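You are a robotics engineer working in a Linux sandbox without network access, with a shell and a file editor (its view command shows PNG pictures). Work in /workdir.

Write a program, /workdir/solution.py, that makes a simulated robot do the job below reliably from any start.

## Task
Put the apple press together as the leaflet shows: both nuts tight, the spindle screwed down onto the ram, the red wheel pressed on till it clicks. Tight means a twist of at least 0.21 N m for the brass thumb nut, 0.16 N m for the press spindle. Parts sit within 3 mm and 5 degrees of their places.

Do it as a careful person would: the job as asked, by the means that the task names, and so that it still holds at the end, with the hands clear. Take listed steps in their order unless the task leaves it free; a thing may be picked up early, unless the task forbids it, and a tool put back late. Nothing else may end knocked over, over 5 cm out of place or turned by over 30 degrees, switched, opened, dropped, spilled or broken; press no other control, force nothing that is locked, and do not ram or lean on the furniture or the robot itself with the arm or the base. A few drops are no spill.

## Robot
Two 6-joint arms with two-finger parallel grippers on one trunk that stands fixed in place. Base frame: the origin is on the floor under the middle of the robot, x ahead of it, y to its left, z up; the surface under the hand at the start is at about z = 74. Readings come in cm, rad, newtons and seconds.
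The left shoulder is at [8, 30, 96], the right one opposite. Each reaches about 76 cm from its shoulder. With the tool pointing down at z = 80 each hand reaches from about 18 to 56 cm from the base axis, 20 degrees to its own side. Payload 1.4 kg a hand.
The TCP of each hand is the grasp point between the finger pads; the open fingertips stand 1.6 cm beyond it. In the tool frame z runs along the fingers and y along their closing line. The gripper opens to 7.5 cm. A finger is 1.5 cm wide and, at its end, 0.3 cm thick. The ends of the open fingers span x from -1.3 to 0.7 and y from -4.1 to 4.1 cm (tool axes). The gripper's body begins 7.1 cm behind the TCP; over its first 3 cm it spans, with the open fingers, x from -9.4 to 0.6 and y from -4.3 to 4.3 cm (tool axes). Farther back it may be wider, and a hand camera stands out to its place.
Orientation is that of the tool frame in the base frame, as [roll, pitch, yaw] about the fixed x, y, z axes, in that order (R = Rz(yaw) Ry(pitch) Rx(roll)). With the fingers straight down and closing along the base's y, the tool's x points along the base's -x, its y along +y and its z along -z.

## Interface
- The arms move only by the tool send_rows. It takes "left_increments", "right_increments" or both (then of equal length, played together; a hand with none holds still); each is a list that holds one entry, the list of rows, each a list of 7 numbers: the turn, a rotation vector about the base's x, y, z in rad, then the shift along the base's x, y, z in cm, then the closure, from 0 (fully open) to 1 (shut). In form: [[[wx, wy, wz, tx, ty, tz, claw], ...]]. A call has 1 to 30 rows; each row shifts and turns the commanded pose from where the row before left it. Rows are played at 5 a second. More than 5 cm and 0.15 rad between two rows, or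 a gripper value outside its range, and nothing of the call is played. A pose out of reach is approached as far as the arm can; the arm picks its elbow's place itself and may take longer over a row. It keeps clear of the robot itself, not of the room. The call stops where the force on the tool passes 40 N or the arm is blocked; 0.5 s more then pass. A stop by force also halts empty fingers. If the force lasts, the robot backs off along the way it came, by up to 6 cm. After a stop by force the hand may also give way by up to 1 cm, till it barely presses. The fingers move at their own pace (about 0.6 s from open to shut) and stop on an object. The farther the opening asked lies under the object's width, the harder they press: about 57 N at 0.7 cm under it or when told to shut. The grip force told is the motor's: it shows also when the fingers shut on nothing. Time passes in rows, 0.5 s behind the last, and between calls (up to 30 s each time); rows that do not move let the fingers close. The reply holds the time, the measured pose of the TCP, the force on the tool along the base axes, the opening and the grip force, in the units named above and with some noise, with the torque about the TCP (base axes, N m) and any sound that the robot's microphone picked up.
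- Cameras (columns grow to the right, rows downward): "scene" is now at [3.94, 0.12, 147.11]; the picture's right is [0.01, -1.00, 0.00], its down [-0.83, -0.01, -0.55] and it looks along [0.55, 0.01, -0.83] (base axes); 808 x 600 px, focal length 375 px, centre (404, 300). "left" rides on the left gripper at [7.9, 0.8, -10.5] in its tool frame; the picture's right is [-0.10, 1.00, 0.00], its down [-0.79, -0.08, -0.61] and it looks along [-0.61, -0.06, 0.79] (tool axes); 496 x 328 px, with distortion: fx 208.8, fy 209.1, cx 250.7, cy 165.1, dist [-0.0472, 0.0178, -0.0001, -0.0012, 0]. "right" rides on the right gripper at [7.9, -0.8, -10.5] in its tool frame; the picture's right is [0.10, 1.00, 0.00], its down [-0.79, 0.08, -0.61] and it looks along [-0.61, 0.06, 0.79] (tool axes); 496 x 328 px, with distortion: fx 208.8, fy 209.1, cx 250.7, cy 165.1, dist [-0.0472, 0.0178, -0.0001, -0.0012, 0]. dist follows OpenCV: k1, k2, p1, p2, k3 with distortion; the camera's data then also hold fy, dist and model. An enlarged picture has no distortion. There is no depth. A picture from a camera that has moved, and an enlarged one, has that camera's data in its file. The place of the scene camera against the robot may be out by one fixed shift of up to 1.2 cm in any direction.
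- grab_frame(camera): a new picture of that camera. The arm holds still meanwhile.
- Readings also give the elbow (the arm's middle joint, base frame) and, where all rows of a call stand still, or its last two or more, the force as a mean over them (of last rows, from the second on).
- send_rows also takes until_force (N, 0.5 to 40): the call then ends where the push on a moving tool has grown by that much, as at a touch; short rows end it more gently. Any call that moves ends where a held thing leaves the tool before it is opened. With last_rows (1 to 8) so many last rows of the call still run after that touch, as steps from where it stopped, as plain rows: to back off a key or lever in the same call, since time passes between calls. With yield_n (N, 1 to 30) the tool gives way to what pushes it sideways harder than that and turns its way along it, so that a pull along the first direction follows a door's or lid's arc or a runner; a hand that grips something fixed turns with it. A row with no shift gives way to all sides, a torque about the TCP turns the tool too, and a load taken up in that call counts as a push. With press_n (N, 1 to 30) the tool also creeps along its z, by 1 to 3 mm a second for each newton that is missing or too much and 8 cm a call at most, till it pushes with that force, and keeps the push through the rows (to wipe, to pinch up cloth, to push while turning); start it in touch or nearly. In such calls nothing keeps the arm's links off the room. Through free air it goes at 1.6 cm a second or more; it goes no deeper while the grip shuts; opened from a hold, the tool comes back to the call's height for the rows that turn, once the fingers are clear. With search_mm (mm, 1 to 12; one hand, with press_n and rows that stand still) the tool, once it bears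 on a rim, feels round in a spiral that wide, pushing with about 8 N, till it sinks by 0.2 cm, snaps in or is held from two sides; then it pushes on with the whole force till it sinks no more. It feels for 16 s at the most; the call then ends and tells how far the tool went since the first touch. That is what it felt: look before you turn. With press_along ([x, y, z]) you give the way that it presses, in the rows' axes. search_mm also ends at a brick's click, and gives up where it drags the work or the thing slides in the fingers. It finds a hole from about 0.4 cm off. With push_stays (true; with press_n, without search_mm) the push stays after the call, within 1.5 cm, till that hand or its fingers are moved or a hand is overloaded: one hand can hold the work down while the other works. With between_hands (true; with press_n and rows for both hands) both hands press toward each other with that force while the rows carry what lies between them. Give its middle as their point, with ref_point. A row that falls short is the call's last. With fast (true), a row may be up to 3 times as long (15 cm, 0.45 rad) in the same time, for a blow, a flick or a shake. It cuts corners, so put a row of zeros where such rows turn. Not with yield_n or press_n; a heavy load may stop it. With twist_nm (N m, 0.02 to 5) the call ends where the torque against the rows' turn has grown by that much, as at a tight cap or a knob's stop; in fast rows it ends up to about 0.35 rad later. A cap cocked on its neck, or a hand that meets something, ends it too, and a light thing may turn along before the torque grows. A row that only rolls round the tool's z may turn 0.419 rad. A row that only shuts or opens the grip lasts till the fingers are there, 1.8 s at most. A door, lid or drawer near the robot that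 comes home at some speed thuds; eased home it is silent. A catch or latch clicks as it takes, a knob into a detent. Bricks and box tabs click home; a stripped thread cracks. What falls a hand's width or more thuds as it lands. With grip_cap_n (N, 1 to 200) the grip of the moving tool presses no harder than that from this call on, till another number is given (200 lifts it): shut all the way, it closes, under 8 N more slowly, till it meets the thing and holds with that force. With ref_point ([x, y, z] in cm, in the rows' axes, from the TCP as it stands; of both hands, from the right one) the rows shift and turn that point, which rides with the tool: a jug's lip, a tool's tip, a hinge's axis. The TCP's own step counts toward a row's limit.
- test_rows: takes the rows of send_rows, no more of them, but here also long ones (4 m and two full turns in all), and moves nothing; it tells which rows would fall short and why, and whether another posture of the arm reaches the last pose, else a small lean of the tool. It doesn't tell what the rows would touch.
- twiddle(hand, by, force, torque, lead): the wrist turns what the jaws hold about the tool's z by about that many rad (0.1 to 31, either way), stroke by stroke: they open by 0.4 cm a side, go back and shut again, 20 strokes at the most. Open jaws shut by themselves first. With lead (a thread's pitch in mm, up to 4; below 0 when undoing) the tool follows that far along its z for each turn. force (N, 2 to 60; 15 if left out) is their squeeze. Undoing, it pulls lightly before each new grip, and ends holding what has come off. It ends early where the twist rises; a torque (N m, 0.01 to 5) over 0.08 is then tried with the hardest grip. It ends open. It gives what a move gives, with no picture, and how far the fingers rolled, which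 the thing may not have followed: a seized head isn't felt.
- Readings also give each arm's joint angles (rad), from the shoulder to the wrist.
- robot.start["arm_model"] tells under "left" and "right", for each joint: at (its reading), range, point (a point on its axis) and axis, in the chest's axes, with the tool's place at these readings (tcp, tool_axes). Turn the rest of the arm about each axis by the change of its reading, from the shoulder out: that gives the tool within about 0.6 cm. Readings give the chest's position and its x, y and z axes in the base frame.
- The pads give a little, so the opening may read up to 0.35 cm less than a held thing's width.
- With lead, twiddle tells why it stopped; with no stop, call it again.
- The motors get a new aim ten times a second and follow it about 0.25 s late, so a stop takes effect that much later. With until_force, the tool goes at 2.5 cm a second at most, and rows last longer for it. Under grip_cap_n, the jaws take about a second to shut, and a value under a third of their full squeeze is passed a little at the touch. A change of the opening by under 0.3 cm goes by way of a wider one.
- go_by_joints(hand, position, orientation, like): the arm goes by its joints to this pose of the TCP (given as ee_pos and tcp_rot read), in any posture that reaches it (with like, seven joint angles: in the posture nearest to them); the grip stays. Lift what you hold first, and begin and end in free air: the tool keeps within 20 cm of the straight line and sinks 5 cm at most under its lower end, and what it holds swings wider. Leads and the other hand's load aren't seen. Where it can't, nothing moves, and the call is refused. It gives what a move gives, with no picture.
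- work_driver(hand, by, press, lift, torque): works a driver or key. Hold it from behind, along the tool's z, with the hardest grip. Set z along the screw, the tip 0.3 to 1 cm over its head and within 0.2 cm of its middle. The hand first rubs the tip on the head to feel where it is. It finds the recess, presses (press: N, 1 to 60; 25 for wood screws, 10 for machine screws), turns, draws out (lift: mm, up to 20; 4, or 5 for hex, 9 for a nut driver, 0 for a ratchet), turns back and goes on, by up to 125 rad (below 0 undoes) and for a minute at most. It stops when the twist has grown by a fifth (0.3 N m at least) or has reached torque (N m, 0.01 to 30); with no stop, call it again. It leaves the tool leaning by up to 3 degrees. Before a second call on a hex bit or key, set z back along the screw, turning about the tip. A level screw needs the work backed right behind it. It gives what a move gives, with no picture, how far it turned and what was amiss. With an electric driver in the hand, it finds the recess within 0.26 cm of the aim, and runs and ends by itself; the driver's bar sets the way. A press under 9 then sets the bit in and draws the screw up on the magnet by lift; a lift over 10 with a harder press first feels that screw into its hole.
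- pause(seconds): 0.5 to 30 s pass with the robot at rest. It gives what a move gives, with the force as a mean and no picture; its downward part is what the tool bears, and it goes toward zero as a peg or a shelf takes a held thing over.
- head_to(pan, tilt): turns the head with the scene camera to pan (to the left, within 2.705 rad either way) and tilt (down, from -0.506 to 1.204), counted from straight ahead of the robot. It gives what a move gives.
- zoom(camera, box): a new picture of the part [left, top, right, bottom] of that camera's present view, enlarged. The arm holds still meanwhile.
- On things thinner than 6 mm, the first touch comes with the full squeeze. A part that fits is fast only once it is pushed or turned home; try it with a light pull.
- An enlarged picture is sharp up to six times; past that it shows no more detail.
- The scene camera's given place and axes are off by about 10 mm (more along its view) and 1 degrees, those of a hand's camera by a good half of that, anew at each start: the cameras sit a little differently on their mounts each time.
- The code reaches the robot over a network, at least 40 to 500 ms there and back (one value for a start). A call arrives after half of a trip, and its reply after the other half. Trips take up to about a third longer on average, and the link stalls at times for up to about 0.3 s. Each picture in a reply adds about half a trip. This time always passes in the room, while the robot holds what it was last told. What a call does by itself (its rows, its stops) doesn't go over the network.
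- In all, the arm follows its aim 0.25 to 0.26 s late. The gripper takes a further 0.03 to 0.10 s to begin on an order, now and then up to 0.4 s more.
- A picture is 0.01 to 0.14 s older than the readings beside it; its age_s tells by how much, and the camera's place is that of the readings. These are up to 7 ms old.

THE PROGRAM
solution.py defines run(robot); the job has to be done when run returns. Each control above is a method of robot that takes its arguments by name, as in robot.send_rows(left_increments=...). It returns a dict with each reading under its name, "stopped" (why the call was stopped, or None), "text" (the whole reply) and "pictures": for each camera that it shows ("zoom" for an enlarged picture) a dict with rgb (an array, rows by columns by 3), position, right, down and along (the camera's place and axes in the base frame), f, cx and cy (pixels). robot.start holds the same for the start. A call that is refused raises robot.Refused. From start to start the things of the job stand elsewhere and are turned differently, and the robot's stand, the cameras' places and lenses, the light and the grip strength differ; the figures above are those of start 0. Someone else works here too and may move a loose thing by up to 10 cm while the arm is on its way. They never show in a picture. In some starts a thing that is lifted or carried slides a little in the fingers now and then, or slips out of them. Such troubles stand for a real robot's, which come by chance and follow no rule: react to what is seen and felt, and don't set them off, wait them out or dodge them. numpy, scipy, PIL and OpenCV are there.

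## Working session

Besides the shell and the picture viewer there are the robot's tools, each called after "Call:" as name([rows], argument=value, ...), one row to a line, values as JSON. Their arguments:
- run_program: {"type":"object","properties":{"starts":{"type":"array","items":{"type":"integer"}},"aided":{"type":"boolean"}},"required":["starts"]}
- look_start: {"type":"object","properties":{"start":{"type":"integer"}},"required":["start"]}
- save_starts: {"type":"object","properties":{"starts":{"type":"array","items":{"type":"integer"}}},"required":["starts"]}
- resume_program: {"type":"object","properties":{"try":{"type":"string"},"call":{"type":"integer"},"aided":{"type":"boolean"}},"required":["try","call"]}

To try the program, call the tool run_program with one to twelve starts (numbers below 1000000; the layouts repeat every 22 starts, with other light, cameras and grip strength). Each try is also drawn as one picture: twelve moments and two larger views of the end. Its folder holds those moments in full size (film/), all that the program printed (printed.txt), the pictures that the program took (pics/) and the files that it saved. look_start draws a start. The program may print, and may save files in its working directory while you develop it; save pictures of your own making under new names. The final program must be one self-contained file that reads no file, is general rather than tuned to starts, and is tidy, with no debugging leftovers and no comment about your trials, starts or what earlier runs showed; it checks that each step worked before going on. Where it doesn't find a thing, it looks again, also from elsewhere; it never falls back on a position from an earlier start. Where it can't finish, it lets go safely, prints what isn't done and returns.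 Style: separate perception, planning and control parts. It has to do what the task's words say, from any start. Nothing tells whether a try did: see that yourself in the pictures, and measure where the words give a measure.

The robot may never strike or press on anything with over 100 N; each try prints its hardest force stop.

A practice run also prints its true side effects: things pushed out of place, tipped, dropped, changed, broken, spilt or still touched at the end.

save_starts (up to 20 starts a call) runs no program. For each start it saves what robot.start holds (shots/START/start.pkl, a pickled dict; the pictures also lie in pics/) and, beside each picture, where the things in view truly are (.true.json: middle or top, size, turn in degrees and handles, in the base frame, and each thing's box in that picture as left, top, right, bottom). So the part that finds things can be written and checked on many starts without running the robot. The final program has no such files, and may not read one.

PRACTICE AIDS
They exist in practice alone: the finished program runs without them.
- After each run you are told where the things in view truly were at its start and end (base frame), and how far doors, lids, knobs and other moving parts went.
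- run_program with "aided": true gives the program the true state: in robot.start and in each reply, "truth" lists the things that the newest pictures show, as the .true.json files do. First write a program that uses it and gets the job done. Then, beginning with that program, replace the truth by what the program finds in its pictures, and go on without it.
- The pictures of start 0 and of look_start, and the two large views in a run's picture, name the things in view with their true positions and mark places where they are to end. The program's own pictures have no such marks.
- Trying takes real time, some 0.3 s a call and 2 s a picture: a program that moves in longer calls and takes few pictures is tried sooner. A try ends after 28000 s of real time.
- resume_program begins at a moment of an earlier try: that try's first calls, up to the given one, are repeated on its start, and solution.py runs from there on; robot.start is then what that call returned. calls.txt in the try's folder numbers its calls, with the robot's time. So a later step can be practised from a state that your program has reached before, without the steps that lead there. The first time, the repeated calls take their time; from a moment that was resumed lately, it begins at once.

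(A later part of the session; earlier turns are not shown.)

```bash
cd /workdir; cat src/40_edges.py src/50_models.py
```

```text
# =============================================================================
# Perception: fitting the models' edges to pictures
# =============================================================================

def ramp(value, low, high):
    return np.clip((value - low) / (high - low), 0, 1)


def material_odds(rgb):
    """How well each colour suits each material (first axis), from 0 to 1."""
    r, g, b = np.moveaxis(rgb, -1, 0)
    value = np.maximum(np.maximum(r, g), b)
    coloured = ramp((r - b) / (value + 0.06), 0.15, 0.3)
    yellowish = ramp((g - b) / np.maximum(r - b, 0.02), 0.2, 0.36)
    dark = ramp(value, 0.42, 0.24) * (1 - coloured)
    wood = coloured * yellowish
    red = np.maximum(coloured * (1 - yellowish), ramp(value, 0.14, 0.08))
    return np.stack([red, wood, np.maximum(wood, 0.5 * dark), 1 - 0.85 * coloured, np.maximum(dark, ramp(value, 0.3, 0.15)),
                     dark, (1 - coloured) * ramp(value, 0.1, 0.3), np.full_like(r, 0.8)])


class Camera(Body):
    """A camera, with the gains that make the table look plain grey in its pictures."""

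    def __init__(self, name, picture, where, parent=None):
        super().__init__(name, [], where, parent, spread(0.7, 0.7))
        self.f, self.centre = picture["f"], np.array([picture["cx"], picture["cy"]])
        self.size = np.array(np.shape(picture["rgb"])[1::-1], float)
        self.gain = np.ones(3)

    def frame_round(self, points, border, zoom):
        """The box to enlarge, by zoom at the most, so as to see some points with a border in cm."""
        seen = apply(inv(self.pose), points)
        pixels = np.vstack([(seen[:, :2] + sign * border) * self.f / np.maximum(seen[:, 2:], 3) for sign in (-1, 1)])
        low, high = (np.clip(corner + self.centre, 0, self.size) for corner in (pixels.min(0), pixels.max(0)))
        half = np.clip(np.max((high - low) / self.size), 1 / zoom, 1) * self.size / 2
        middle = np.clip((low + high) / 2, half, self.size - half)
        return [*(middle - half), *(middle + half)]

    def balance(self, view, table_points):
        colours = view.sample(view.project(table_points[view.shows(table_points)])[0][None])[0]
        change = 0.76 / np.median(colours[colours.sum(1) >= np.percentile(colours.sum(1), 40)], 0)
        self.gain = self.gain * change
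        view.image *= change.astype(np.float32)


def camera_pose(picture):
    u, _, vt = np.linalg.svd(np.column_stack([picture["right"], picture["down"], picture["along"]]))
    return pose(picture["position"], u @ vt)


class View:
    """One picture without distortion, and the camera body that it was taken from."""

    def __init__(self, picture, camera):
        self.image = np.asarray(picture["rgb"], np.float32) * (camera.gain / 255).astype(np.float32)
        self.f = float(picture["f"])
        self.centre = np.array([picture["cx"], picture["cy"]], float) - 0.5
        self.size = np.array(self.image.shape[1::-1])
        self.camera = camera

    def project(self, points):
        """Pixels and depths of points."""
        p = apply(inv(self.camera.pose), points)
        return self.centre + self.f * p[..., :2] / np.maximum(p[..., 2:], 1e-3), p[..., 2]

    def rays(self, pixels):
        flat = (np.asarray(pixels, float) - self.centre) / self.f
        return unit(np.concatenate([flat, np.ones(flat.shape[:-1] + (1,))], -1)) @ self.camera.pose[:3, :3].T

    def on_plane(self, pixels, height):
        eye, rays = self.camera.position, self.rays(pixels)
        return eye + rays * ((height - eye[2]) / np.minimum(rays[..., 2], -1e-3))[..., None]

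    def shows(self, points, border=4):
        pixels, depth = self.project(points)
        return (depth > 2) & np.all((pixels > border) & (pixels < self.size - 1 - border), -1)

    def sample(self, pixels):
        flat = pixels.reshape(len(pixels), -1, 2).astype(np.float32)
        colours = cv2.remap(self.image, flat[..., 0], flat[..., 1], cv2.INTER_LINEAR, borderMode=cv2.BORDER_REPLICATE)
        return colours.reshape(pixels.shape[:-1] + (3,))


def cast(bodies, eye, rays):
    """Distance, material, normal and body number of what each ray meets first."""
    depth, material = np.full(len(rays), np.inf), np.full(len(rays), ROOM)
    normal, owner = np.zeros((len(rays), 3)), np.full(len(rays), -1)
    for number, body in enumerate(bodies):
        if not body.solids:
            continue
        where = body.pose
        local_eye, local_rays = apply(inv(where), eye), rays @ where[:3, :3]
        offsets = np.array([s.centre for s in body.solids]) - local_eye
        limits = np.sum(offsets ** 2, 1) - np.array([s.reach for s in body.solids]) ** 2
        near = (local_rays @ offsets.T > np.sqrt(np.maximum(limits, 0))) | (limits < 0)
        for k in np.flatnonzero(near.any(0)):
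            chosen = np.flatnonzero(near[:, k])
            t, normals = body.solids[k].hit(local_eye, local_rays[chosen])
            first = t < depth[chosen]
            chosen = chosen[first]
            depth[chosen], normal[chosen] = t[first], normals[first] @ where[:3, :3].T
            material[chosen], owner[chosen] = body.solids[k].material, number
    return depth, material, normal, owner


class Edges:
    """The edge points of some bodies that a view should show, with what lies on their two sides."""

    def __init__(self, view, targets, bodies, spacing):
        eye = view.camera.position
        pieces = []
        for number, body in enumerate(targets):
            where = body.pose
            local_eye = apply(inv(where), eye)
            for solid in body.solids:
                step = max(spacing * np.linalg.norm(solid.centre - local_eye) / view.f, 0.15)
                p, t, insets = solid.edges(local_eye, step)
                pieces.append((apply(where, p), t @ where[:3, :3].T, insets @ where[:3, :3].T, np.full(len(p), number)))
        points, tangents, insets, owner = map(np.concatenate, zip(*pieces))
        sight = unit(points - eye)
        keep = np.flatnonzero(view.shows(points) & (np.abs(np.sum(sight * tangents, 1)) < 0.98))
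        length = np.linalg.norm(points[keep] - eye, axis=1)
        keep = keep[cast(bodies, eye, sight[keep])[0] > length - 0.08]
        across = unit(np.cross(sight[keep], tangents[keep]))
        sides = [cast(bodies, eye, unit(sight[keep] + sign * 1.6 / view.f * across)) for sign in (-1, 1)]
        (depth_a, material_a, normal_a, _), (depth_b, material_b, normal_b, _) = sides
        length = np.linalg.norm(points[keep] - eye, axis=1)
        gap = np.abs(np.minimum(depth_a, 1e3) - np.minimum(depth_b, 1e3))
        real = (material_a != material_b) | (np.sum(normal_a * normal_b, 1) < 0.6) | (gap > 1.5)
        real &= np.minimum(depth_a, depth_b) > length - 1.2
        keep = keep[real]
        self.points, self.owner = points[keep] + insets[keep], owner[keep]
        self.materials = np.stack([material_a[real], material_b[real]], 1)
        self.pixels, self.depth = view.project(self.points)
        along = unit(view.project(self.points + 0.01 * tangents[keep])[0] - self.pixels)
        self.normals = along[:, ::-1] * (1, -1)
        ahead = view.project(self.points + 0.01 * across[real])[0] - self.pixels
        self.normals *= np.sign(np.sum(ahead * self.normals, 1))[:, None]
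        scale = view.f / self.depth[:, None]
        slant = np.sum(self.normals * (self.pixels - view.centre), 1, keepdims=True) / view.f
        self.gradient = (scale * np.hstack([self.normals, -slant])) @ view.camera.pose[:3, :3].T

    def search(self, view, reach, count=4):
        """Offsets and weights of the likeliest picture edges across each point, within its reach in pixels."""
        widest = int(np.max(reach))
        steps = np.arange(-widest - 3, widest + 4)
        line = self.pixels[:, None] + steps[:, None] * self.normals[:, None]
        along = 1.3 * self.normals[:, None, ::-1] * (1, -1)
        colours = (view.sample(line - along) + view.sample(line) + view.sample(line + along)) / 3
        change = np.linalg.norm(colours[:, 2:] - colours[:, :-2], axis=-1)
        before, middle, after = change[:, 1:-3], change[:, 2:-2], change[:, 3:-1]
        odds = material_odds(colours)
        rows = np.arange(len(line))
        first, second = odds[self.materials[:, 0], rows], odds[self.materials[:, 1], rows]
        suits = (0.04 + 0.96 * np.maximum(first[:, :-6], first[:, 1:-5])) \
            * (0.04 + 0.96 * np.maximum(second[:, 6:], second[:, 5:-1]))
        faint = 0.03 + 0.05 * colours[:, 3:-3].mean(-1)
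        inside = np.all((line[:, 3:-3] > 1) & (line[:, 3:-3] < view.size - 2), -1) \
            & (np.abs(steps[3:-3]) <= np.reshape(reach, (-1, 1)))
        weight = middle ** 2 / (middle ** 2 + (2 * faint) ** 2) * suits * inside \
            * ((middle >= before) & (middle > after) & (middle > 0.6 * faint))
        offset = steps[3:-3] + 0.5 * (before - after) / np.minimum(before - 2 * middle + after, -1e-6)
        best = np.argsort(-weight, 1)[:, :count]
        weights = np.take_along_axis(weight, best, 1)
        return np.where(weights > 0, np.take_along_axis(offset, best, 1), 0), weights


class Fit:
    """Moves the free bodies, within their covariances, till the targets' edges meet those in the views."""

    OUTLIER = 0.06
    REDUNDANCY = 6.0

    def __init__(self, views, targets, bodies, free, passes=3, seek=True):
        self.views, self.targets, self.bodies, self.free = views, targets, bodies, free
        self.start = [body.local for body in free]
        self.root = block_diag(*[np.linalg.cholesky(body.cov + 1e-12 * np.eye(6)) for body in free])
        self.state = np.zeros(len(self.root))
        self.cov = np.eye(len(self.root))
        self.support = {body: 0.0 for body in targets}
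        self.seen = {body: 0 for body in targets}
        self.random = np.random.default_rng(0)
        doubt = np.eye(len(self.root)) * seek
        for turn in range(passes):
            if not self._measure(doubt, 9 if turn == 0 else 6):
                break
            self.state = self._seek(doubt) if seek and turn == 0 else self._settle(self.state, (3, 2, 1.4, 1, 1, 1))
            self._place()
            self._judge()
            doubt = 4 * self.cov + 0.01 * seek * np.eye(len(self.root))

    def _measure(self, doubt, spacing):
        """Linearise every edge point's offset and look for picture edges near it."""
        parts = []
        for view in self.views:
            edges = Edges(view, self.targets, self.bodies, spacing)
            if len(edges.points) < 3:
                continue
            jacobian = np.hstack([self._slopes(view, edges, body) for body in self.free]) @ self.root
            deviation = np.sqrt(np.sum(jacobian @ doubt * jacobian, 1))
            reach = np.clip(3 * np.minimum(deviation, np.percentile(deviation, 96)) + 3, 5, 90)
            offsets, weights = edges.search(view, reach, 7 if reach.max() > 12 else 3)
            noise = np.hypot(0.5, 0.025 * view.f / edges.depth)
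            parts.append((jacobian, offsets + (jacobian @ self.state)[:, None], weights, noise, edges.owner))
        if parts:
            width = max(part[1].shape[1] for part in parts)
            self.jacobian, self.noise, self.owner = (np.concatenate([p[k] for p in parts]) for k in (0, 3, 4))
            self.offsets, self.weights = (
                np.vstack([np.pad(p[k], ((0, 0), (0, width - p[k].shape[1]))) for p in parts]) for k in (1, 2))
        return bool(parts)

    def _slopes(self, view, edges, body):
        moves = np.array([body in target.lineage() for target in self.targets], float)[edges.owner]
        moves -= body in view.camera.lineage()
        axes = np.eye(3) if body.parent is None else body.parent.pose[:3, :3]
        turning = np.cross(edges.points - body.position, edges.gradient)
        return moves[:, None] * np.hstack([turning @ axes, edges.gradient @ axes])

    def _matches(self, state, width):
        errors = self.offsets - (self.jacobian @ state)[:, None]
        return errors, self.weights * np.exp(-0.5 * (errors / width[:, None]) ** 2)

    def _score(self, state):
        matches = self._matches(state, 1.5 * self.noise)[1].max(1)
        return np.sum(np.log1p(matches / self.OUTLIER)) / self.REDUNDANCY - 0.5 * state @ state

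    def _settle(self, state, widths):
        for width in widths:
            sigma = self.noise * width
            errors, matches = self._matches(state, 1.5 * sigma)
            shares = matches / (self.OUTLIER + matches.sum(1, keepdims=True)) / (sigma ** 2 * self.REDUNDANCY)[:, None]
            self.information = (self.jacobian.T * shares.sum(1)) @ self.jacobian + np.eye(len(state))
            state = state + np.linalg.solve(self.information, self.jacobian.T @ np.sum(shares * errors, 1) - state)
        return state

    def _seek(self, doubt):
        """Try many states at random, and settle the most promising ones."""
        rows = self.random.permutation(len(self.noise))[:300]
        jacobian, offsets, weights = self.jacobian[rows], self.offsets[rows], self.weights[rows]
        width = np.maximum(0.2 * np.linalg.norm(jacobian, axis=1), 1.5 * self.noise[rows])
        states = self.random.standard_normal((1200, len(self.state))) * self.random.uniform(0.4, 1.4, (1200, 1))
        for shrink in (0.25, 0.12, 0):
            errors = ((offsets - (states @ jacobian.T)[..., None]) / width[:, None]).astype(np.float32)
            scores = np.log1p((weights * np.exp(-0.5 * errors ** 2)).max(2) / 0.2).sum(1) - 0.5 * np.sum(states ** 2, 1)
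            best = states[np.argsort(-scores)[:12]]
            states = np.vstack([best, np.repeat(best, 30, 0) + shrink * self.random.standard_normal((360, len(doubt)))])
            width = np.maximum(0.6 * width, 1.5 * self.noise[rows])
        coarse = max(np.median(width / self.noise[rows]), 2)
        schedule = np.concatenate([np.geomspace(coarse, 1, 8), [1, 1]])
        settled = [self._settle(state, schedule) for state in [self.state, *best[:8]]]
        return self._scan(self._settle(max(settled, key=self._score), (1,)))

    def _scan(self, state):
        """Search along the directions that mostly unmatched edges would tell about, such as a stave's length."""
        possible = (self.jacobian.T / (self.REDUNDANCY * self.noise ** 2)) @ self.jacobian + np.eye(len(state))
        for direction in unit(eigh(possible, self.information)[1].T[:-3:-1]):
            line = state + np.outer(np.linspace(-3, 3, 61), direction)
            state = self._settle(max(line, key=self._score), (1.5, 1, 1))
        return state

    def _place(self):
        for body, start, step in zip(self.free, self.start, (self.root @ self.state).reshape(-1, 6)):
            body.local = stepped(start, step)

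    def _judge(self):
        self.cov = np.linalg.inv(self.information)
        found = self._matches(self.state, 2 * self.noise)[1].max(1) > 0.12
        for number, body in enumerate(self.targets):
            own = found[self.owner == number]
            self.seen[body], self.support[body] = int(own.sum()), float(own.sum() / max(len(own), 1))

    def _rows(self, body):
        return self.root[6 * self.free.index(body):][:6]

    def covariance(self, body):
        return self._rows(body) @ self.cov @ self._rows(body).T

    def recall(self, body, local, cov):
        """Take in where a body was seen before, unless it has clearly moved since."""
        miss, trust = step_between(body.local, local), np.linalg.inv(self.covariance(body) + cov)
        if miss @ trust @ miss < 20:
            gain = self.cov @ self._rows(body).T @ trust
            self.state, self.cov = self.state + gain @ miss, self.cov - gain @ self._rows(body) @ self.cov
            self._place()

    def undo(self):
        for body, start in zip(self.free, self.start):
            body.local = start


# =============================================================================
# Shapes of the parts (origin: middle of the underside) and of the grippers
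# =============================================================================

TABLE_TOP = 74.0
RING_TOP, POCKET_FLOOR, POCKET_RADIUS = 6.0, 4.0, 5.6
POST_Y, POST_TOP, STUD_TOP = 10.8, 17.5, 21.7
STAVE_LENGTH, HOOP_HEIGHT, BEAM_HEIGHT, BUSH_TOP = 10.0, 1.6, 2.6, 3.2
RAM_HEIGHT, NUT_HEIGHT, HEX_BOTTOM, HEX_TOP, PIN_TOP = 9.8, 1.5, 7.3, 8.95, 10.3
LEAFLET_LEAN = pose((0, 0, 0.2), rot(Y * 31 * DEG))
LEAFLET_REDS = [(16.3, 4.6), (15.3, 5), (14.3, 4.6), (-12.6, 5.7), (-12.6, 4.2), (-11.9, 5), (-13.3, 5), (-8.9, 6.4), (-8.9, 3.4),
                (-16.3, 6.4), (-16.3, 3.4), (2.6, 8), (0.3, 2.5), (4.8, 3.9), (13.2, 20), (17.9, 21.6), (15.3, 20.5)]
RACK_SLOTS = [(x, y, 0.6) for x in (-5.2, 0, 5.2) for y in (-6.3, -2.1, 2.1, 6.3)]


def press_frame():
    """Tray, spout, feet and posts of the base."""
    solids = [Tube(RED, 8.58, 3.0, 5.2, 8.1), Tube(RED, 8.2, 3.0, 3.6), box(RED, (-11.6, -8.1), (-1.08, 1.08), (3.3, 4.68))]
    for side in (-1, 1):
        at = pose((0, side * POST_Y, 0))
        solids += [Tube(STEEL, 0.79, 3.73, POST_TOP - 0.04, at=at), Tube(STEEL, 0.36, POST_TOP - 0.04, STUD_TOP - 0.04, at=at),
                   box(RED, (-1.85, 1.85), (side * 8.1, side * 12.54), (0, 3.73)),
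                   box(RED, (-6.89, 6.89), (side * 9.29, side * 12.54), (0, 0.63))]
    return solids


def press_ring():
    """The ring of twelve pockets round the steel plate."""
    top, slope, slot = RING_TOP - 0.05, np.tan(15 * DEG), 1.235
    solids = [prism(STEEL, circle(5.08 / np.cos(15 * DEG), 12, 15 * DEG), top - 0.05, top),
              prism(RED, circle(5.07 / np.cos(15 * DEG), 12, 15 * DEG), 3.5, top - 0.05)]
    wall = [(r, side * slope * r) for r in (6.14, 6.76) for side in (-1, 1)]
    wedge = [(slot / slope, slot), (6.16, slot), rot(Z * 30 * DEG) @ (6.16, -slot, 0)]
    for number in range(12):
        solids += [prism(RED, outline, 3.5, top, upright(0, 0, 0, number * 30 * DEG)) for outline in (wall, wedge)]
    return solids


def hoop_solids(material, lip=None):
    top = HOOP_HEIGHT - 0.07
    solids = [Tube(material, 6.61, 0, top, 6.35)]
    solids += [box(material, (side * 6.56, side * 9.0), (-0.48, 0.48), (0, top)) for side in (-1, 1)]
    return solids + ([Tube(material, 6.59, top - 0.1, top - 0.001, lip)] if lip else [])


def beam_solids():
    top = BEAM_HEIGHT - 0.05
    holes = [Tube(BLACK, 0.47, top, top + 0.005, at=pose((side * POST_Y, 0, 0))) for side in (-1, 1)]
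    return [box(WOOD, (-12.8, 12.8), (-1.8, 1.8), (0, top)), Tube(BRASS, 1.48, top, BUSH_TOP - 0.08, 0.775)] + holes


SHAPES = {
    "table": [box(TABLE, (15, 110), (-85, 85), (-4, 0))],
    "press": press_frame() + press_ring(),
    "leaflet": [box(ROOM, (0, 0.3), (-21, 21), (0, 30), LEAFLET_LEAN)],
    "rack": [box(WOOD, (-7.17, 7.17), (-9.24, 9.24), (0, 2.79))],
    "block": [box(WOOD, (-2.2, 2.2), (-2.2, 2.2), (0, 3.3)), Tube(BLACK, 0.65, 3.3, 3.305)],
    "stave": [box(WOOD, (-0.495, 0.495), (-1.18, 1.18), (0.01, STAVE_LENGTH - 0.02), bevel=0.12)],
    "black hoop": hoop_solids(BLACK),
    "flanged hoop": hoop_solids(STEEL, 5.2),
    "ram": [Tube(WOOD, 4.89, 0, 1.4), Tube(WOOD, 1.48, 1.4, 9.2), Tube(BRASS, 1.16, 9.2, RAM_HEIGHT - 0.08)],
    "beam": beam_solids(),
    "nut": [Tube(BRASS, 1.555, 0.25, NUT_HEIGHT, 0.42)],
    "spindle": [Tube(STEEL, 0.54, 0, 3.4), Tube(STEEL, 0.68, 3.4, HEX_BOTTOM),
                prism(STEEL, circle(1.38 / np.cos(30 * DEG), 6), HEX_BOTTOM, HEX_TOP - 0.04),
                Tube(STEEL, 0.45, HEX_TOP - 0.04, PIN_TOP - 0.06)],
    "wheel": [Tube(RED, 3.98, 0, 0.79), Tube(RED, 1.59, 0.79, 2.36)],
}
BULK = {"press": press_frame() + [Tube(RED, 6.95, 0, RING_TOP)],
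        "leaflet": [Hull(ROOM, [(x, y, z) for y in (-21.5, 21.5) for x, z in ((-0.7, 0), (15, 26.8), (17, 26.8), (17, 0))])]}
# The least turn about its upright axis after which a thing looks the same; 0 for a round one.
PERIODS = {"press": 360 * DEG, "leaflet": 360 * DEG, "rack": 180 * DEG, "block": 90 * DEG, "stave": 180 * DEG,
           "black hoop": 180 * DEG, "flanged hoop": 180 * DEG, "beam": 180 * DEG, "spindle": 60 * DEG, "ram": 0, "nut": 0, "wheel": 0}
WEIGHTS = {"stave": 0.17, "black hoop": 1.8, "flanged hoop": 2.1, "ram": 1.3, "beam": 2.0, "nut": 0.9, "spindle": 1.5, "wheel": 1.5}

# Cross-sections of a finger: z, inner y, outer y, front x inside and outside, back x.
FINGER = np.array([(1.5, 0.0, 0.288, 0.7, 0.74, -0.49), (-1.0, 0.057, 0.75, 0.91, 0.65, -2.68),
                   (-5.47, 0.38, 2.547, 0.894, 0.69, -6.85), (-6.32, 0.514, 2.35, 0.62, 0.75, -8.7)])
ROLL_AXIS = -4.4
CAMERA_BOX = np.array([9.05, 0.9, -11.95])


def finger_solids(sign):
    sections = [[(front, sign * inner, z), (edge, sign * outer, z), (back, sign * inner, z), (back + 0.03, sign * outer * 0.97, z)]
                for z, inner, outer, front, edge, back in FINGER]
    return [Hull(ROBOT, a + b) for a, b in zip(sections, sections[1:])]


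def carriage_solids(sign, in_front):
    slide = (-1.75, 0.62) if in_front else (-9.4, -7.0)
    return [box(ROBOT, (-8.7, 0.62), (sign * 0.5, sign * 2.35), (-7.5, -6.32)),
            box(ROBOT, slide, (-sign * 3.48, sign * 0.5), (-7.5, -6.32))]


def palm_solids(side):
    return [box(ROBOT, (-9.3, 0.3), (-4.15, 4.15), (-9.0, -7.4)), Tube(ROBOT, 2.85, -19, -9, at=pose((ROLL_AXIS, 0, 0))),
            box(ROBOT, (-9.45, -6.9), (-1.45, 1.45), (-12, -9)),
            Tube(ROBOT, 1.6, -1.6, 1.6, at=pose(CAMERA_BOX * (1, side, 1))),
            rod(np.array([-1, 0.2 * side, -12]), CAMERA_BOX * (1, side, 1), 0.7)]


class Outline:
    """Spheres that stand for a moving thing in clearance checks."""

    def __init__(self, spheres):
        spheres = np.array(spheres, float).reshape(-1, 4)
        self.points, self.radii = spheres[:, :3], spheres[:, 3]

    def __add__(self, other):
        return Outline(np.column_stack([np.vstack([self.points, other.points]), np.append(self.radii, other.radii)]))

    def moved(self, where):
        return Outline(np.column_stack([apply(where, self.points), self.radii]))

    def grown(self, margin):
        return Outline(np.column_stack([self.points, self.radii + margin]))


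def string_of(a, b, radius, spacing):
    """Spheres in a row from a to b."""
    count = int(np.ceil(np.linalg.norm(np.subtract(b, a)) / spacing)) + 1
    return [(*point, radius) for point in np.linspace(a, b, count)]


@functools.lru_cache(maxsize=None)
def gripper_outline(side, width):
    """The gripper at an opening. The parts far from the fingertips carry a wider margin."""
    spheres = []
    for z in (1.38, 0.9, 0.4, -0.1, -0.6, -1.2, -1.9, -2.7, -3.6, -4.5, -5.4, -6.8):
        inner, outer, front, _, back = (np.interp(-z, -FINGER[:, 0], FINGER[:, k]) for k in range(1, 6))
        radius = (outer - inner) / 2
        for sign in (-1, 1):
            y = sign * (width / 2 + inner + radius)
            spheres += string_of((front - 0.7 * radius, y, z), (back + 0.7 * radius, y, z),
                                 radius + 0.04 * max(-z - 1, 0), max(1.3 * radius, 0.45))
    slide = max(4.15, width / 2 + 2.3) - 1.0
    for x in (-8.5, -6.4, -4.4, -2.4, -0.3):
        spheres += string_of((x, -3.2, -8.0), (x, 3.2, -8.0), 1.5, 1.7)
    for x in (-8.5, -0.3):
        spheres += string_of((x, -slide, -7.2), (x, slide, -7.2), 1.3, 1.3)
    camera = CAMERA_BOX * (1, side, 1)
    spheres += string_of((ROLL_AXIS, 0, -11), (ROLL_AXIS, 0, -17), 3.6, 2.1) + [(-8.2, 0, -10.6, 2.6), (*camera, 2.2)]
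    return Outline(spheres + string_of((-1, 0.2 * side, -12), camera, 1.1, 1.3))


@functools.lru_cache(maxsize=None)
def part_outline(kind):
    eye = np.array([0, 0, 1e3])
    points = np.vstack([solid.edges(eye, 0.9)[0] for solid in SHAPES[kind]])
    if kind in ("ram", "spindle"):
        points = np.vstack([points, [sphere[:3] for sphere in string_of((0, 0, 0), (0, 0, 9), 0, 1)]])
    return Outline(np.column_stack([points, np.zeros(len(points))]))
```

```bash
cd /workdir; cat src/55_world.py src/57_search.py src/60_calibration.py
```

```text
# =============================================================================
# The world model
# =============================================================================

STAVE_PLAY = 0.15


class Setback(Exception):
    """A step did not go as planned; it may be tried again after a fresh look."""


class Part(Body):
    """One thing on the table."""

    def __init__(self, kind, where, name=None, cov=None):
        super().__init__(name or kind, SHAPES.get(kind, []), where, cov=cov)
        self.kind = kind
        self.fitted = kind in ("press", "rack", "block", "leaflet")


def distances(body, points, limit):
    """Distance from each point to a body; where it is more than limit, only that is certain."""
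    solids = BULK.get(body.name, body.solids)
    local = apply(inv(body.pose), points)
    low, high = np.min([s.low for s in solids], 0), np.max([s.high for s in solids], 0)
    result = np.maximum(low - local, local - high).max(1)
    near = np.flatnonzero(result < limit)
    if len(near):
        result[near] = np.min([solid.distance(local[near]) for solid in solids], 0)
    return result + (STAVE_PLAY if body.name == "stave" else 0)


def clearance(obstacles, points, radii, enough=3.0):
    """The least gap between the obstacles and each set of spheres (points: sets x spheres x 3)."""
    flat = points.reshape(-1, 3)
    radii = np.broadcast_to(radii, points.shape[:-1]).ravel()
    gaps = np.full(len(flat), float(enough))
    floor = flat[:, 2] - radii - enough
    for body in obstacles:
        middle, reach = body.bounds()
        near = np.flatnonzero(floor < middle[2] + reach[2])
        near = near[np.all(np.abs(flat[near, :2] - middle[:2]) < reach[:2] + (radii[near] + enough)[:, None], 1)]
        if len(near):
            gaps[near] = np.minimum(gaps[near], distances(body, flat[near], radii[near] + enough) - radii[near])
    return gaps.reshape(points.shape[:-1]).min(-1)


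class World:
    """Everything that is known to stand on the table."""

    def __init__(self):
        self.table = Part("table", pose(Z * TABLE_TOP))
        self.parts = []
        self.floor = np.zeros((0, 3))

    def all(self, kind):
        return [part for part in self.parts if part.kind == kind]

    def one(self, kind):
        return next(iter(self.all(kind)), None)

    def obstacles(self, *except_for):
        """The bodies that stand still, that is, are in no hand."""
        return [body for body in self.parts if body.parent is None and body not in except_for]

    def resting_poses(self, kind):
        """Poses in which a part could stand on the open table, other parts not considered."""
        size = np.linalg.norm(part_outline(kind).points[:, :2], axis=1).max() + 1.5
        spots = grid((24, 68), (-60, 60), 4.0)
        rims = (spots[:, None] + circle(size, 12)).reshape(-1, 3)
        spots = spots[(KDTree(self.floor).query(rims)[0] < 1).reshape(len(spots), -1).all(1)]
        return np.array([upright(*spot, yaw) for spot in spots for yaw in np.arange(0, max(PERIODS[kind] - DEG, DEG), 30 * DEG)])


# =============================================================================
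# Perception: finding things anywhere on the table
# =============================================================================

def grid(xs, ys, step, height=TABLE_TOP):
    x, y = np.meshgrid(np.arange(xs[0], xs[1] + 1e-6, step), np.arange(ys[0], ys[1] + 1e-6, step))
    return np.column_stack([x.ravel(), y.ravel(), np.full(x.size, height)])


def disc(radius):
    return cv2.getStructuringElement(cv2.MORPH_ELLIPSE, (2 * radius + 1, 2 * radius + 1))


@functools.lru_cache(maxsize=None)
def marks_of(kind):
    """Points on a thing and the material that a picture from above shows at each."""
    if kind == "leaflet":
        return apply(LEAFLET_LEAN, [(0, y, z) for y, z in LEAFLET_REDS]), np.full(len(LEAFLET_REDS), RED)
    bodies = [Body(kind, SHAPES[kind])] + [Body("stave", SHAPES["stave"], pose(slot)) for slot in RACK_SLOTS if kind == "rack"]
    middle, reach = bodies[0].bounds()
    random = np.random.default_rng(0)
    points, materials = [], []
    for eye in middle + circle(40, 6) + 55 * Z:
        aims = middle + reach * random.uniform(-1, 1, (300, 3))
        if "hoop" in kind:
            aims[:20] = [random.uniform(lug.low, lug.high) for lug in SHAPES[kind][1:3] * 10]
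        rays = unit(aims - eye)
        depth, material = cast(bodies, eye, rays)[:2]
        chosen = np.isfinite(depth) & ((material == RED) | (kind != "press"))
        points.append(eye + rays[chosen] * (depth[chosen, None] + 0.1))
        materials.append(material[chosen])
    order = random.permutation(sum(map(len, points)))[:160]
    return np.vstack(points)[order], np.concatenate(materials)[order]


class Clues:
    """What a view shows of each material that the known bodies don't account for."""

    STEP = 2

    def __init__(self, view):
        self.view = view
        size = tuple(int(n) for n in view.size // self.STEP)
        smooth = cv2.GaussianBlur(view.image.mean(2), (0, 0), 1.1)
        slope = np.hypot(cv2.Sobel(smooth, cv2.CV_32F, 1, 0), cv2.Sobel(smooth, cv2.CV_32F, 0, 1)) / 8
        busy = cv2.resize(ramp(slope, 0.011, 0.022), size, interpolation=cv2.INTER_AREA)
        busy = cv2.morphologyEx(cv2.dilate(busy, disc(1)), cv2.MORPH_CLOSE, disc(3))
        colours = cv2.resize(view.image, size, interpolation=cv2.INTER_AREA)
        self.odds = material_odds(colours)
        self.odds[ROOM] = self.odds[ROBOT] = 1
        self.grey = self.odds[TABLE].copy()
        self.odds[TABLE] *= (1 - busy) * ramp(np.ptp(colours, axis=2), 0.12, 0.07) * ramp(colours.mean(2), 0.35, 0.5)
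        self.shown = self.odds[:BLACK + 1].copy()
        self.shown[STEEL] *= np.maximum(busy, ramp(colours.mean(2), 0.6, 0.5))
        self.depth = np.full(size[::-1], np.inf)
        self.table = self._table_outline()
        self.known = np.where(self.table, TABLE, ROOM)
        self.gains = None

    def _table_outline(self):
        plain = cv2.morphologyEx((self.odds[TABLE] > 0.6).astype(np.uint8), cv2.MORPH_OPEN, disc(4))
        count, labels, sizes, _ = cv2.connectedComponentsWithStats(plain)
        points = grid((38, 80), (-50, 50), 1.5)
        votes = np.bincount(labels[self._cells(points[self.view.shows(points)])[0]], minlength=count)
        votes[0] = 0
        outline = np.zeros_like(plain)
        if votes.any():
            table = np.isin(labels, np.flatnonzero(votes > 0.03 * votes.max()))
            cv2.fillConvexPoly(outline, cv2.convexHull(cv2.findNonZero(table.astype(np.uint8))), 1)
        return outline > 0

    def _cells(self, points):
        pixels, depth = self.view.project(points)
        cells = np.clip((pixels + 0.5) / self.STEP, 0, np.array(self.depth.shape[::-1]) - 1).astype(int)
        return (cells[..., 1], cells[..., 0]), np.where(np.all(np.abs(pixels + 0.5 - (cells + 0.5) * self.STEP) < 2, -1), depth, np.inf)

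    def explain(self, bodies):
        eye, along = self.view.camera.position, self.view.camera.pose[:3, 2]
        for body in bodies:
            (rows, columns), _ = self._cells(corners_of(body))
            window = np.s_[rows.min():rows.max() + 1, columns.min():columns.max() + 1]
            rows, columns = np.mgrid[window]
            rays = self.view.rays((np.column_stack([columns.ravel(), rows.ravel()]) + 0.5) * self.STEP - 0.5)
            depth, material = cast([body], eye, rays)[:2]
            depth = (depth * np.abs(rays @ along)).reshape(rows.shape)
            self.known[window] = np.where(depth < self.depth[window], material.reshape(rows.shape), self.known[window])
            self.depth[window] = np.minimum(depth, self.depth[window])
        self.gains = None

    def gain(self, points, materials):
        """From 1, where a point would explain something new, to -1, where the picture speaks against it."""
        if self.gains is None:
            explained = np.max([cv2.dilate((self.known == m).astype(np.uint8), disc(3)) * odds for m, odds in enumerate(self.odds)], 0)
            standing = np.isfinite(self.depth).astype(np.uint8)
            explained = np.maximum(explained, (cv2.dilate(standing, disc(6)) - standing) * self.grey)
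            self.gains = self.shown * (1 - explained) - 0.8 * (1 - self.shown)
        cells, depth = self._cells(points)
        return np.where((depth > 3) & (depth < self.depth[cells] + 0.3), self.gains[(materials, *cells)], 0)

    def on_table(self, points):
        """Whether some points lie on the table, with nothing unknown on them."""
        cells, depth = self._cells(points)
        plain = (self.odds[TABLE][cells] > 0.5) | (cv2.dilate(np.isfinite(self.depth).astype(np.uint8), disc(6))[cells] > 0)
        return np.isfinite(depth) & self.table[cells] & plain


def likely_poses(clues, kind, rest, places, count):
    """The places and yaws at which a thing, resting in some way, explains the most, with their scores."""
    points, materials = marks_of(kind)
    points = apply(rest, points)
    period = PERIODS[kind] if rest[2, 2] > 0.99 else 2 * np.pi
    size = np.linalg.norm(points[:, :2], axis=1).max()
    yaws = np.arange(0, max(period, 1e-6), np.clip(0.9 / size, 3 * DEG, 30 * DEG))

    def scores(spots, turns, chosen):
        turned_points = np.einsum("nij,pj->npi", rot(np.outer(yaws, Z)), points[chosen]).astype(np.float32)
        where = places[spots, None].astype(np.float32) + turned_points[turns]
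        return sum(clue.gain(where, materials[chosen]).mean(1) for clue in clues)

    spots, turns = (index.ravel() for index in np.mgrid[:len(places), :len(yaws)])
    for used, kept in ((4, 40000), (16, 2000), (160, 2000)):
        score = scores(spots, turns, slice(used))
        best = np.argsort(-score)[:kept]
        spots, turns, score = spots[best], turns[best], score[best]
    found = []
    while len(found) < count and len(score) and score[0] > 0.08:
        found.append((score[0], upright(*places[spots[0]], yaws[turns[0]]) @ rest))
        apart = (np.linalg.norm(places[spots] - places[spots[0]], axis=1) > max(1.2, 0.3 * size)) \
            | (np.abs(wrap(yaws[turns] - yaws[turns[0]], max(period, 1e-6))) > 25 * DEG)
        spots, turns, score = spots[apart], turns[apart], score[apart]
    return found


def resting_spread(part, shift, turn):
    """Covariance of a thing that can only slide and turn on what it stands on."""
    is_round = not PERIODS[part.kind] and tilt_of(part.pose) < 0.1
    return spread((0.05, 0.05, 0 if is_round else turn), (shift, shift, 0.01))


def find(kind, clues, bodies, places, rests=(np.eye(4),), count=4):
    """The best fitting thing of a kind that the clues hold, or None."""
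    guesses = sorted((guess for rest in rests for guess in likely_poses(clues, kind, rest, places, count)), key=lambda g: -g[0])
    best, best_merit = None, 0
    for score, where in guesses[:2 * count]:
        if score < 0.45 * guesses[0][0] or best_merit > 1.25 * score + 0.5:
            break
        part = Part(kind, where)
        part.cov = resting_spread(part, 0.5, 12 if kind == "spindle" else 7)
        fit = Fit([clue.view for clue in clues], [part], bodies + [part], [part], passes=2)
        points, materials = marks_of(kind)
        score = sum(clue.gain(apply(part.pose, points), materials).mean() for clue in clues)
        part.merit = score, fit.support[part], fit.seen[part]
        if score > 0.12 and fit.support[part] > 0.55 and fit.seen[part] > 12 and score + fit.support[part] > best_merit:
            best, best_merit = part, score + fit.support[part]
    return best


# =============================================================================
# Calibration: from the motors' readings to the true pose of a tool
# =============================================================================

class Calibration:
    """A Kalman filter over an arm's errors, fed with what its hand camera sees.

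    Its state holds the joints' offsets, their sag under load and their play,
    an error of the base and of the tool, and a rest that fades as the arm moves.
    """

    OFFSET, SAG, PLAY, BASE, TOOL, REST = (slice(k, k + 6) for k in range(0, 36, 6))
    REST_COV = spread(0.15, 0.08)

    def __init__(self, chain):
        self.chain = chain
        self.state = np.zeros(36)
        self.state[self.PLAY] = -DEG * np.array([0.16, 0.05, 0.05, 0.06, 0.07, 0.04])
        joints = DEG * np.array([2, 2, 2, 3, 3, 3, 0, 0.05, 0.08, 0.4, 0.4, 0, 0.07, 0.04, 0.04, 0.05, 0.05, 0.03])
        self.cov = block_diag(np.diag(joints ** 2), spread((0.5, 0.5, 0), 1.3), spread(0.5, 0.2), self.REST_COV)
        self.usual_load = self.load(np.array([0, 0.4, 1.5, 0.6, 0, 0]))

    def load(self, q):
        """Torque of the arm's own weight at each joint, in N m."""
        points, r = self.chain.frames(q)
        axes = np.array([Z, r[1][:, 1], r[2][:, 1], r[3][:, 1], -r[4][:, 0], r[5][:, 2]])
        centres = np.array([points[0], (points[1] + points[2]) / 2, (points[2] + points[3]) / 2,
                            points[3] + r[3] @ (-3, 0, 5), points[4] + 2 * r[4][:, 2], points[5] + 8 * r[5][:, 2]])
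        weights = np.outer([0, 0.137, 0.098, 0.044, 0.039, 0.069], -Z)
        return np.array([axes[j] @ np.cross(centres[j:] - points[j], weights[j:]).sum(0) for j in range(6)])

    def _mountings(self):
        base, tool = self.state[self.BASE], self.state[self.TOOL]
        return shifted(turned(np.eye(4), base[:3], self.chain.origin), base[3:]), stepped(np.eye(4), tool)

    def forward(self, q):
        """Tool poses at joint angles, without the small errors that depend on load and motion."""
        base, tool = self._mountings()
        return base @ self.chain.forward(q + self.state[self.OFFSET]) @ tool

    def inverse(self, tools):
        """Joint angles for tool poses, and how far they keep from the limits."""
        base, tool = self._mountings()
        q, stretch = self.chain.inverse(inv(base) @ tools @ inv(tool))
        read = q - self.state[self.OFFSET]
        return read, np.minimum(np.minimum(stretch, self.chain.margin(read)), self.chain.margin(q) + 0.02)

    def links(self, q):
        """Shoulder, elbow, wrist and flange, and the rotation of the wrist's link."""
        points, r = self.chain.frames(q + self.state[self.OFFSET])
        return [apply(self._mountings()[0], p) for p in points[1:5]], r[3]

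    def angles(self, read, slack):
        """The angles behind the joints' play; slack tells on which side of it each motor lies."""
        return read + self.state[self.PLAY] * slack

    def tool(self, read, slack):
        q = self.angles(read, slack) + self.state[self.SAG] * (self.load(read) - self.usual_load)
        return stepped(self.forward(q), self.state[self.REST])

    def _slopes(self, read, slack):
        joints = self.chain.jacobian(read + self.state[self.OFFSET])
        tool = self.forward(read)
        base = np.eye(6)
        base[3:, :3] = np.cross(np.eye(3), tool[:3, 3] - self.chain.origin).T
        return np.hstack([joints, joints * (self.load(read) - self.usual_load), joints * slack, base,
                          block_diag(tool[:3, :3], tool[:3, :3]), np.eye(6)])

    def doubt(self, read, slack):
        slopes = self._slopes(read, slack)
        return slopes @ self.cov @ slopes.T

    def fade(self, share):
        """Forget a share of the rest."""
        keep = np.ones(36)
        keep[self.REST] = np.sqrt(1 - share)
        self.state *= keep
        self.cov *= np.outer(keep, keep)
        self.cov[self.REST, self.REST] += share * self.REST_COV

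    def learn(self, read, slack, seen, seen_cov):
        """Take in a tool pose that was fitted with this filter's doubt as its prior."""
        slopes, prior = self._slopes(read, slack), self.doubt(read, slack)
        gain = self.cov @ slopes.T @ np.linalg.inv(prior)
        for _ in range(2):
            self.state += gain @ step_between(self.tool(read, slack), seen)
        self.cov -= gain @ (prior - seen_cov) @ gain.T
        self.cov = (self.cov + self.cov.T) / 2
```

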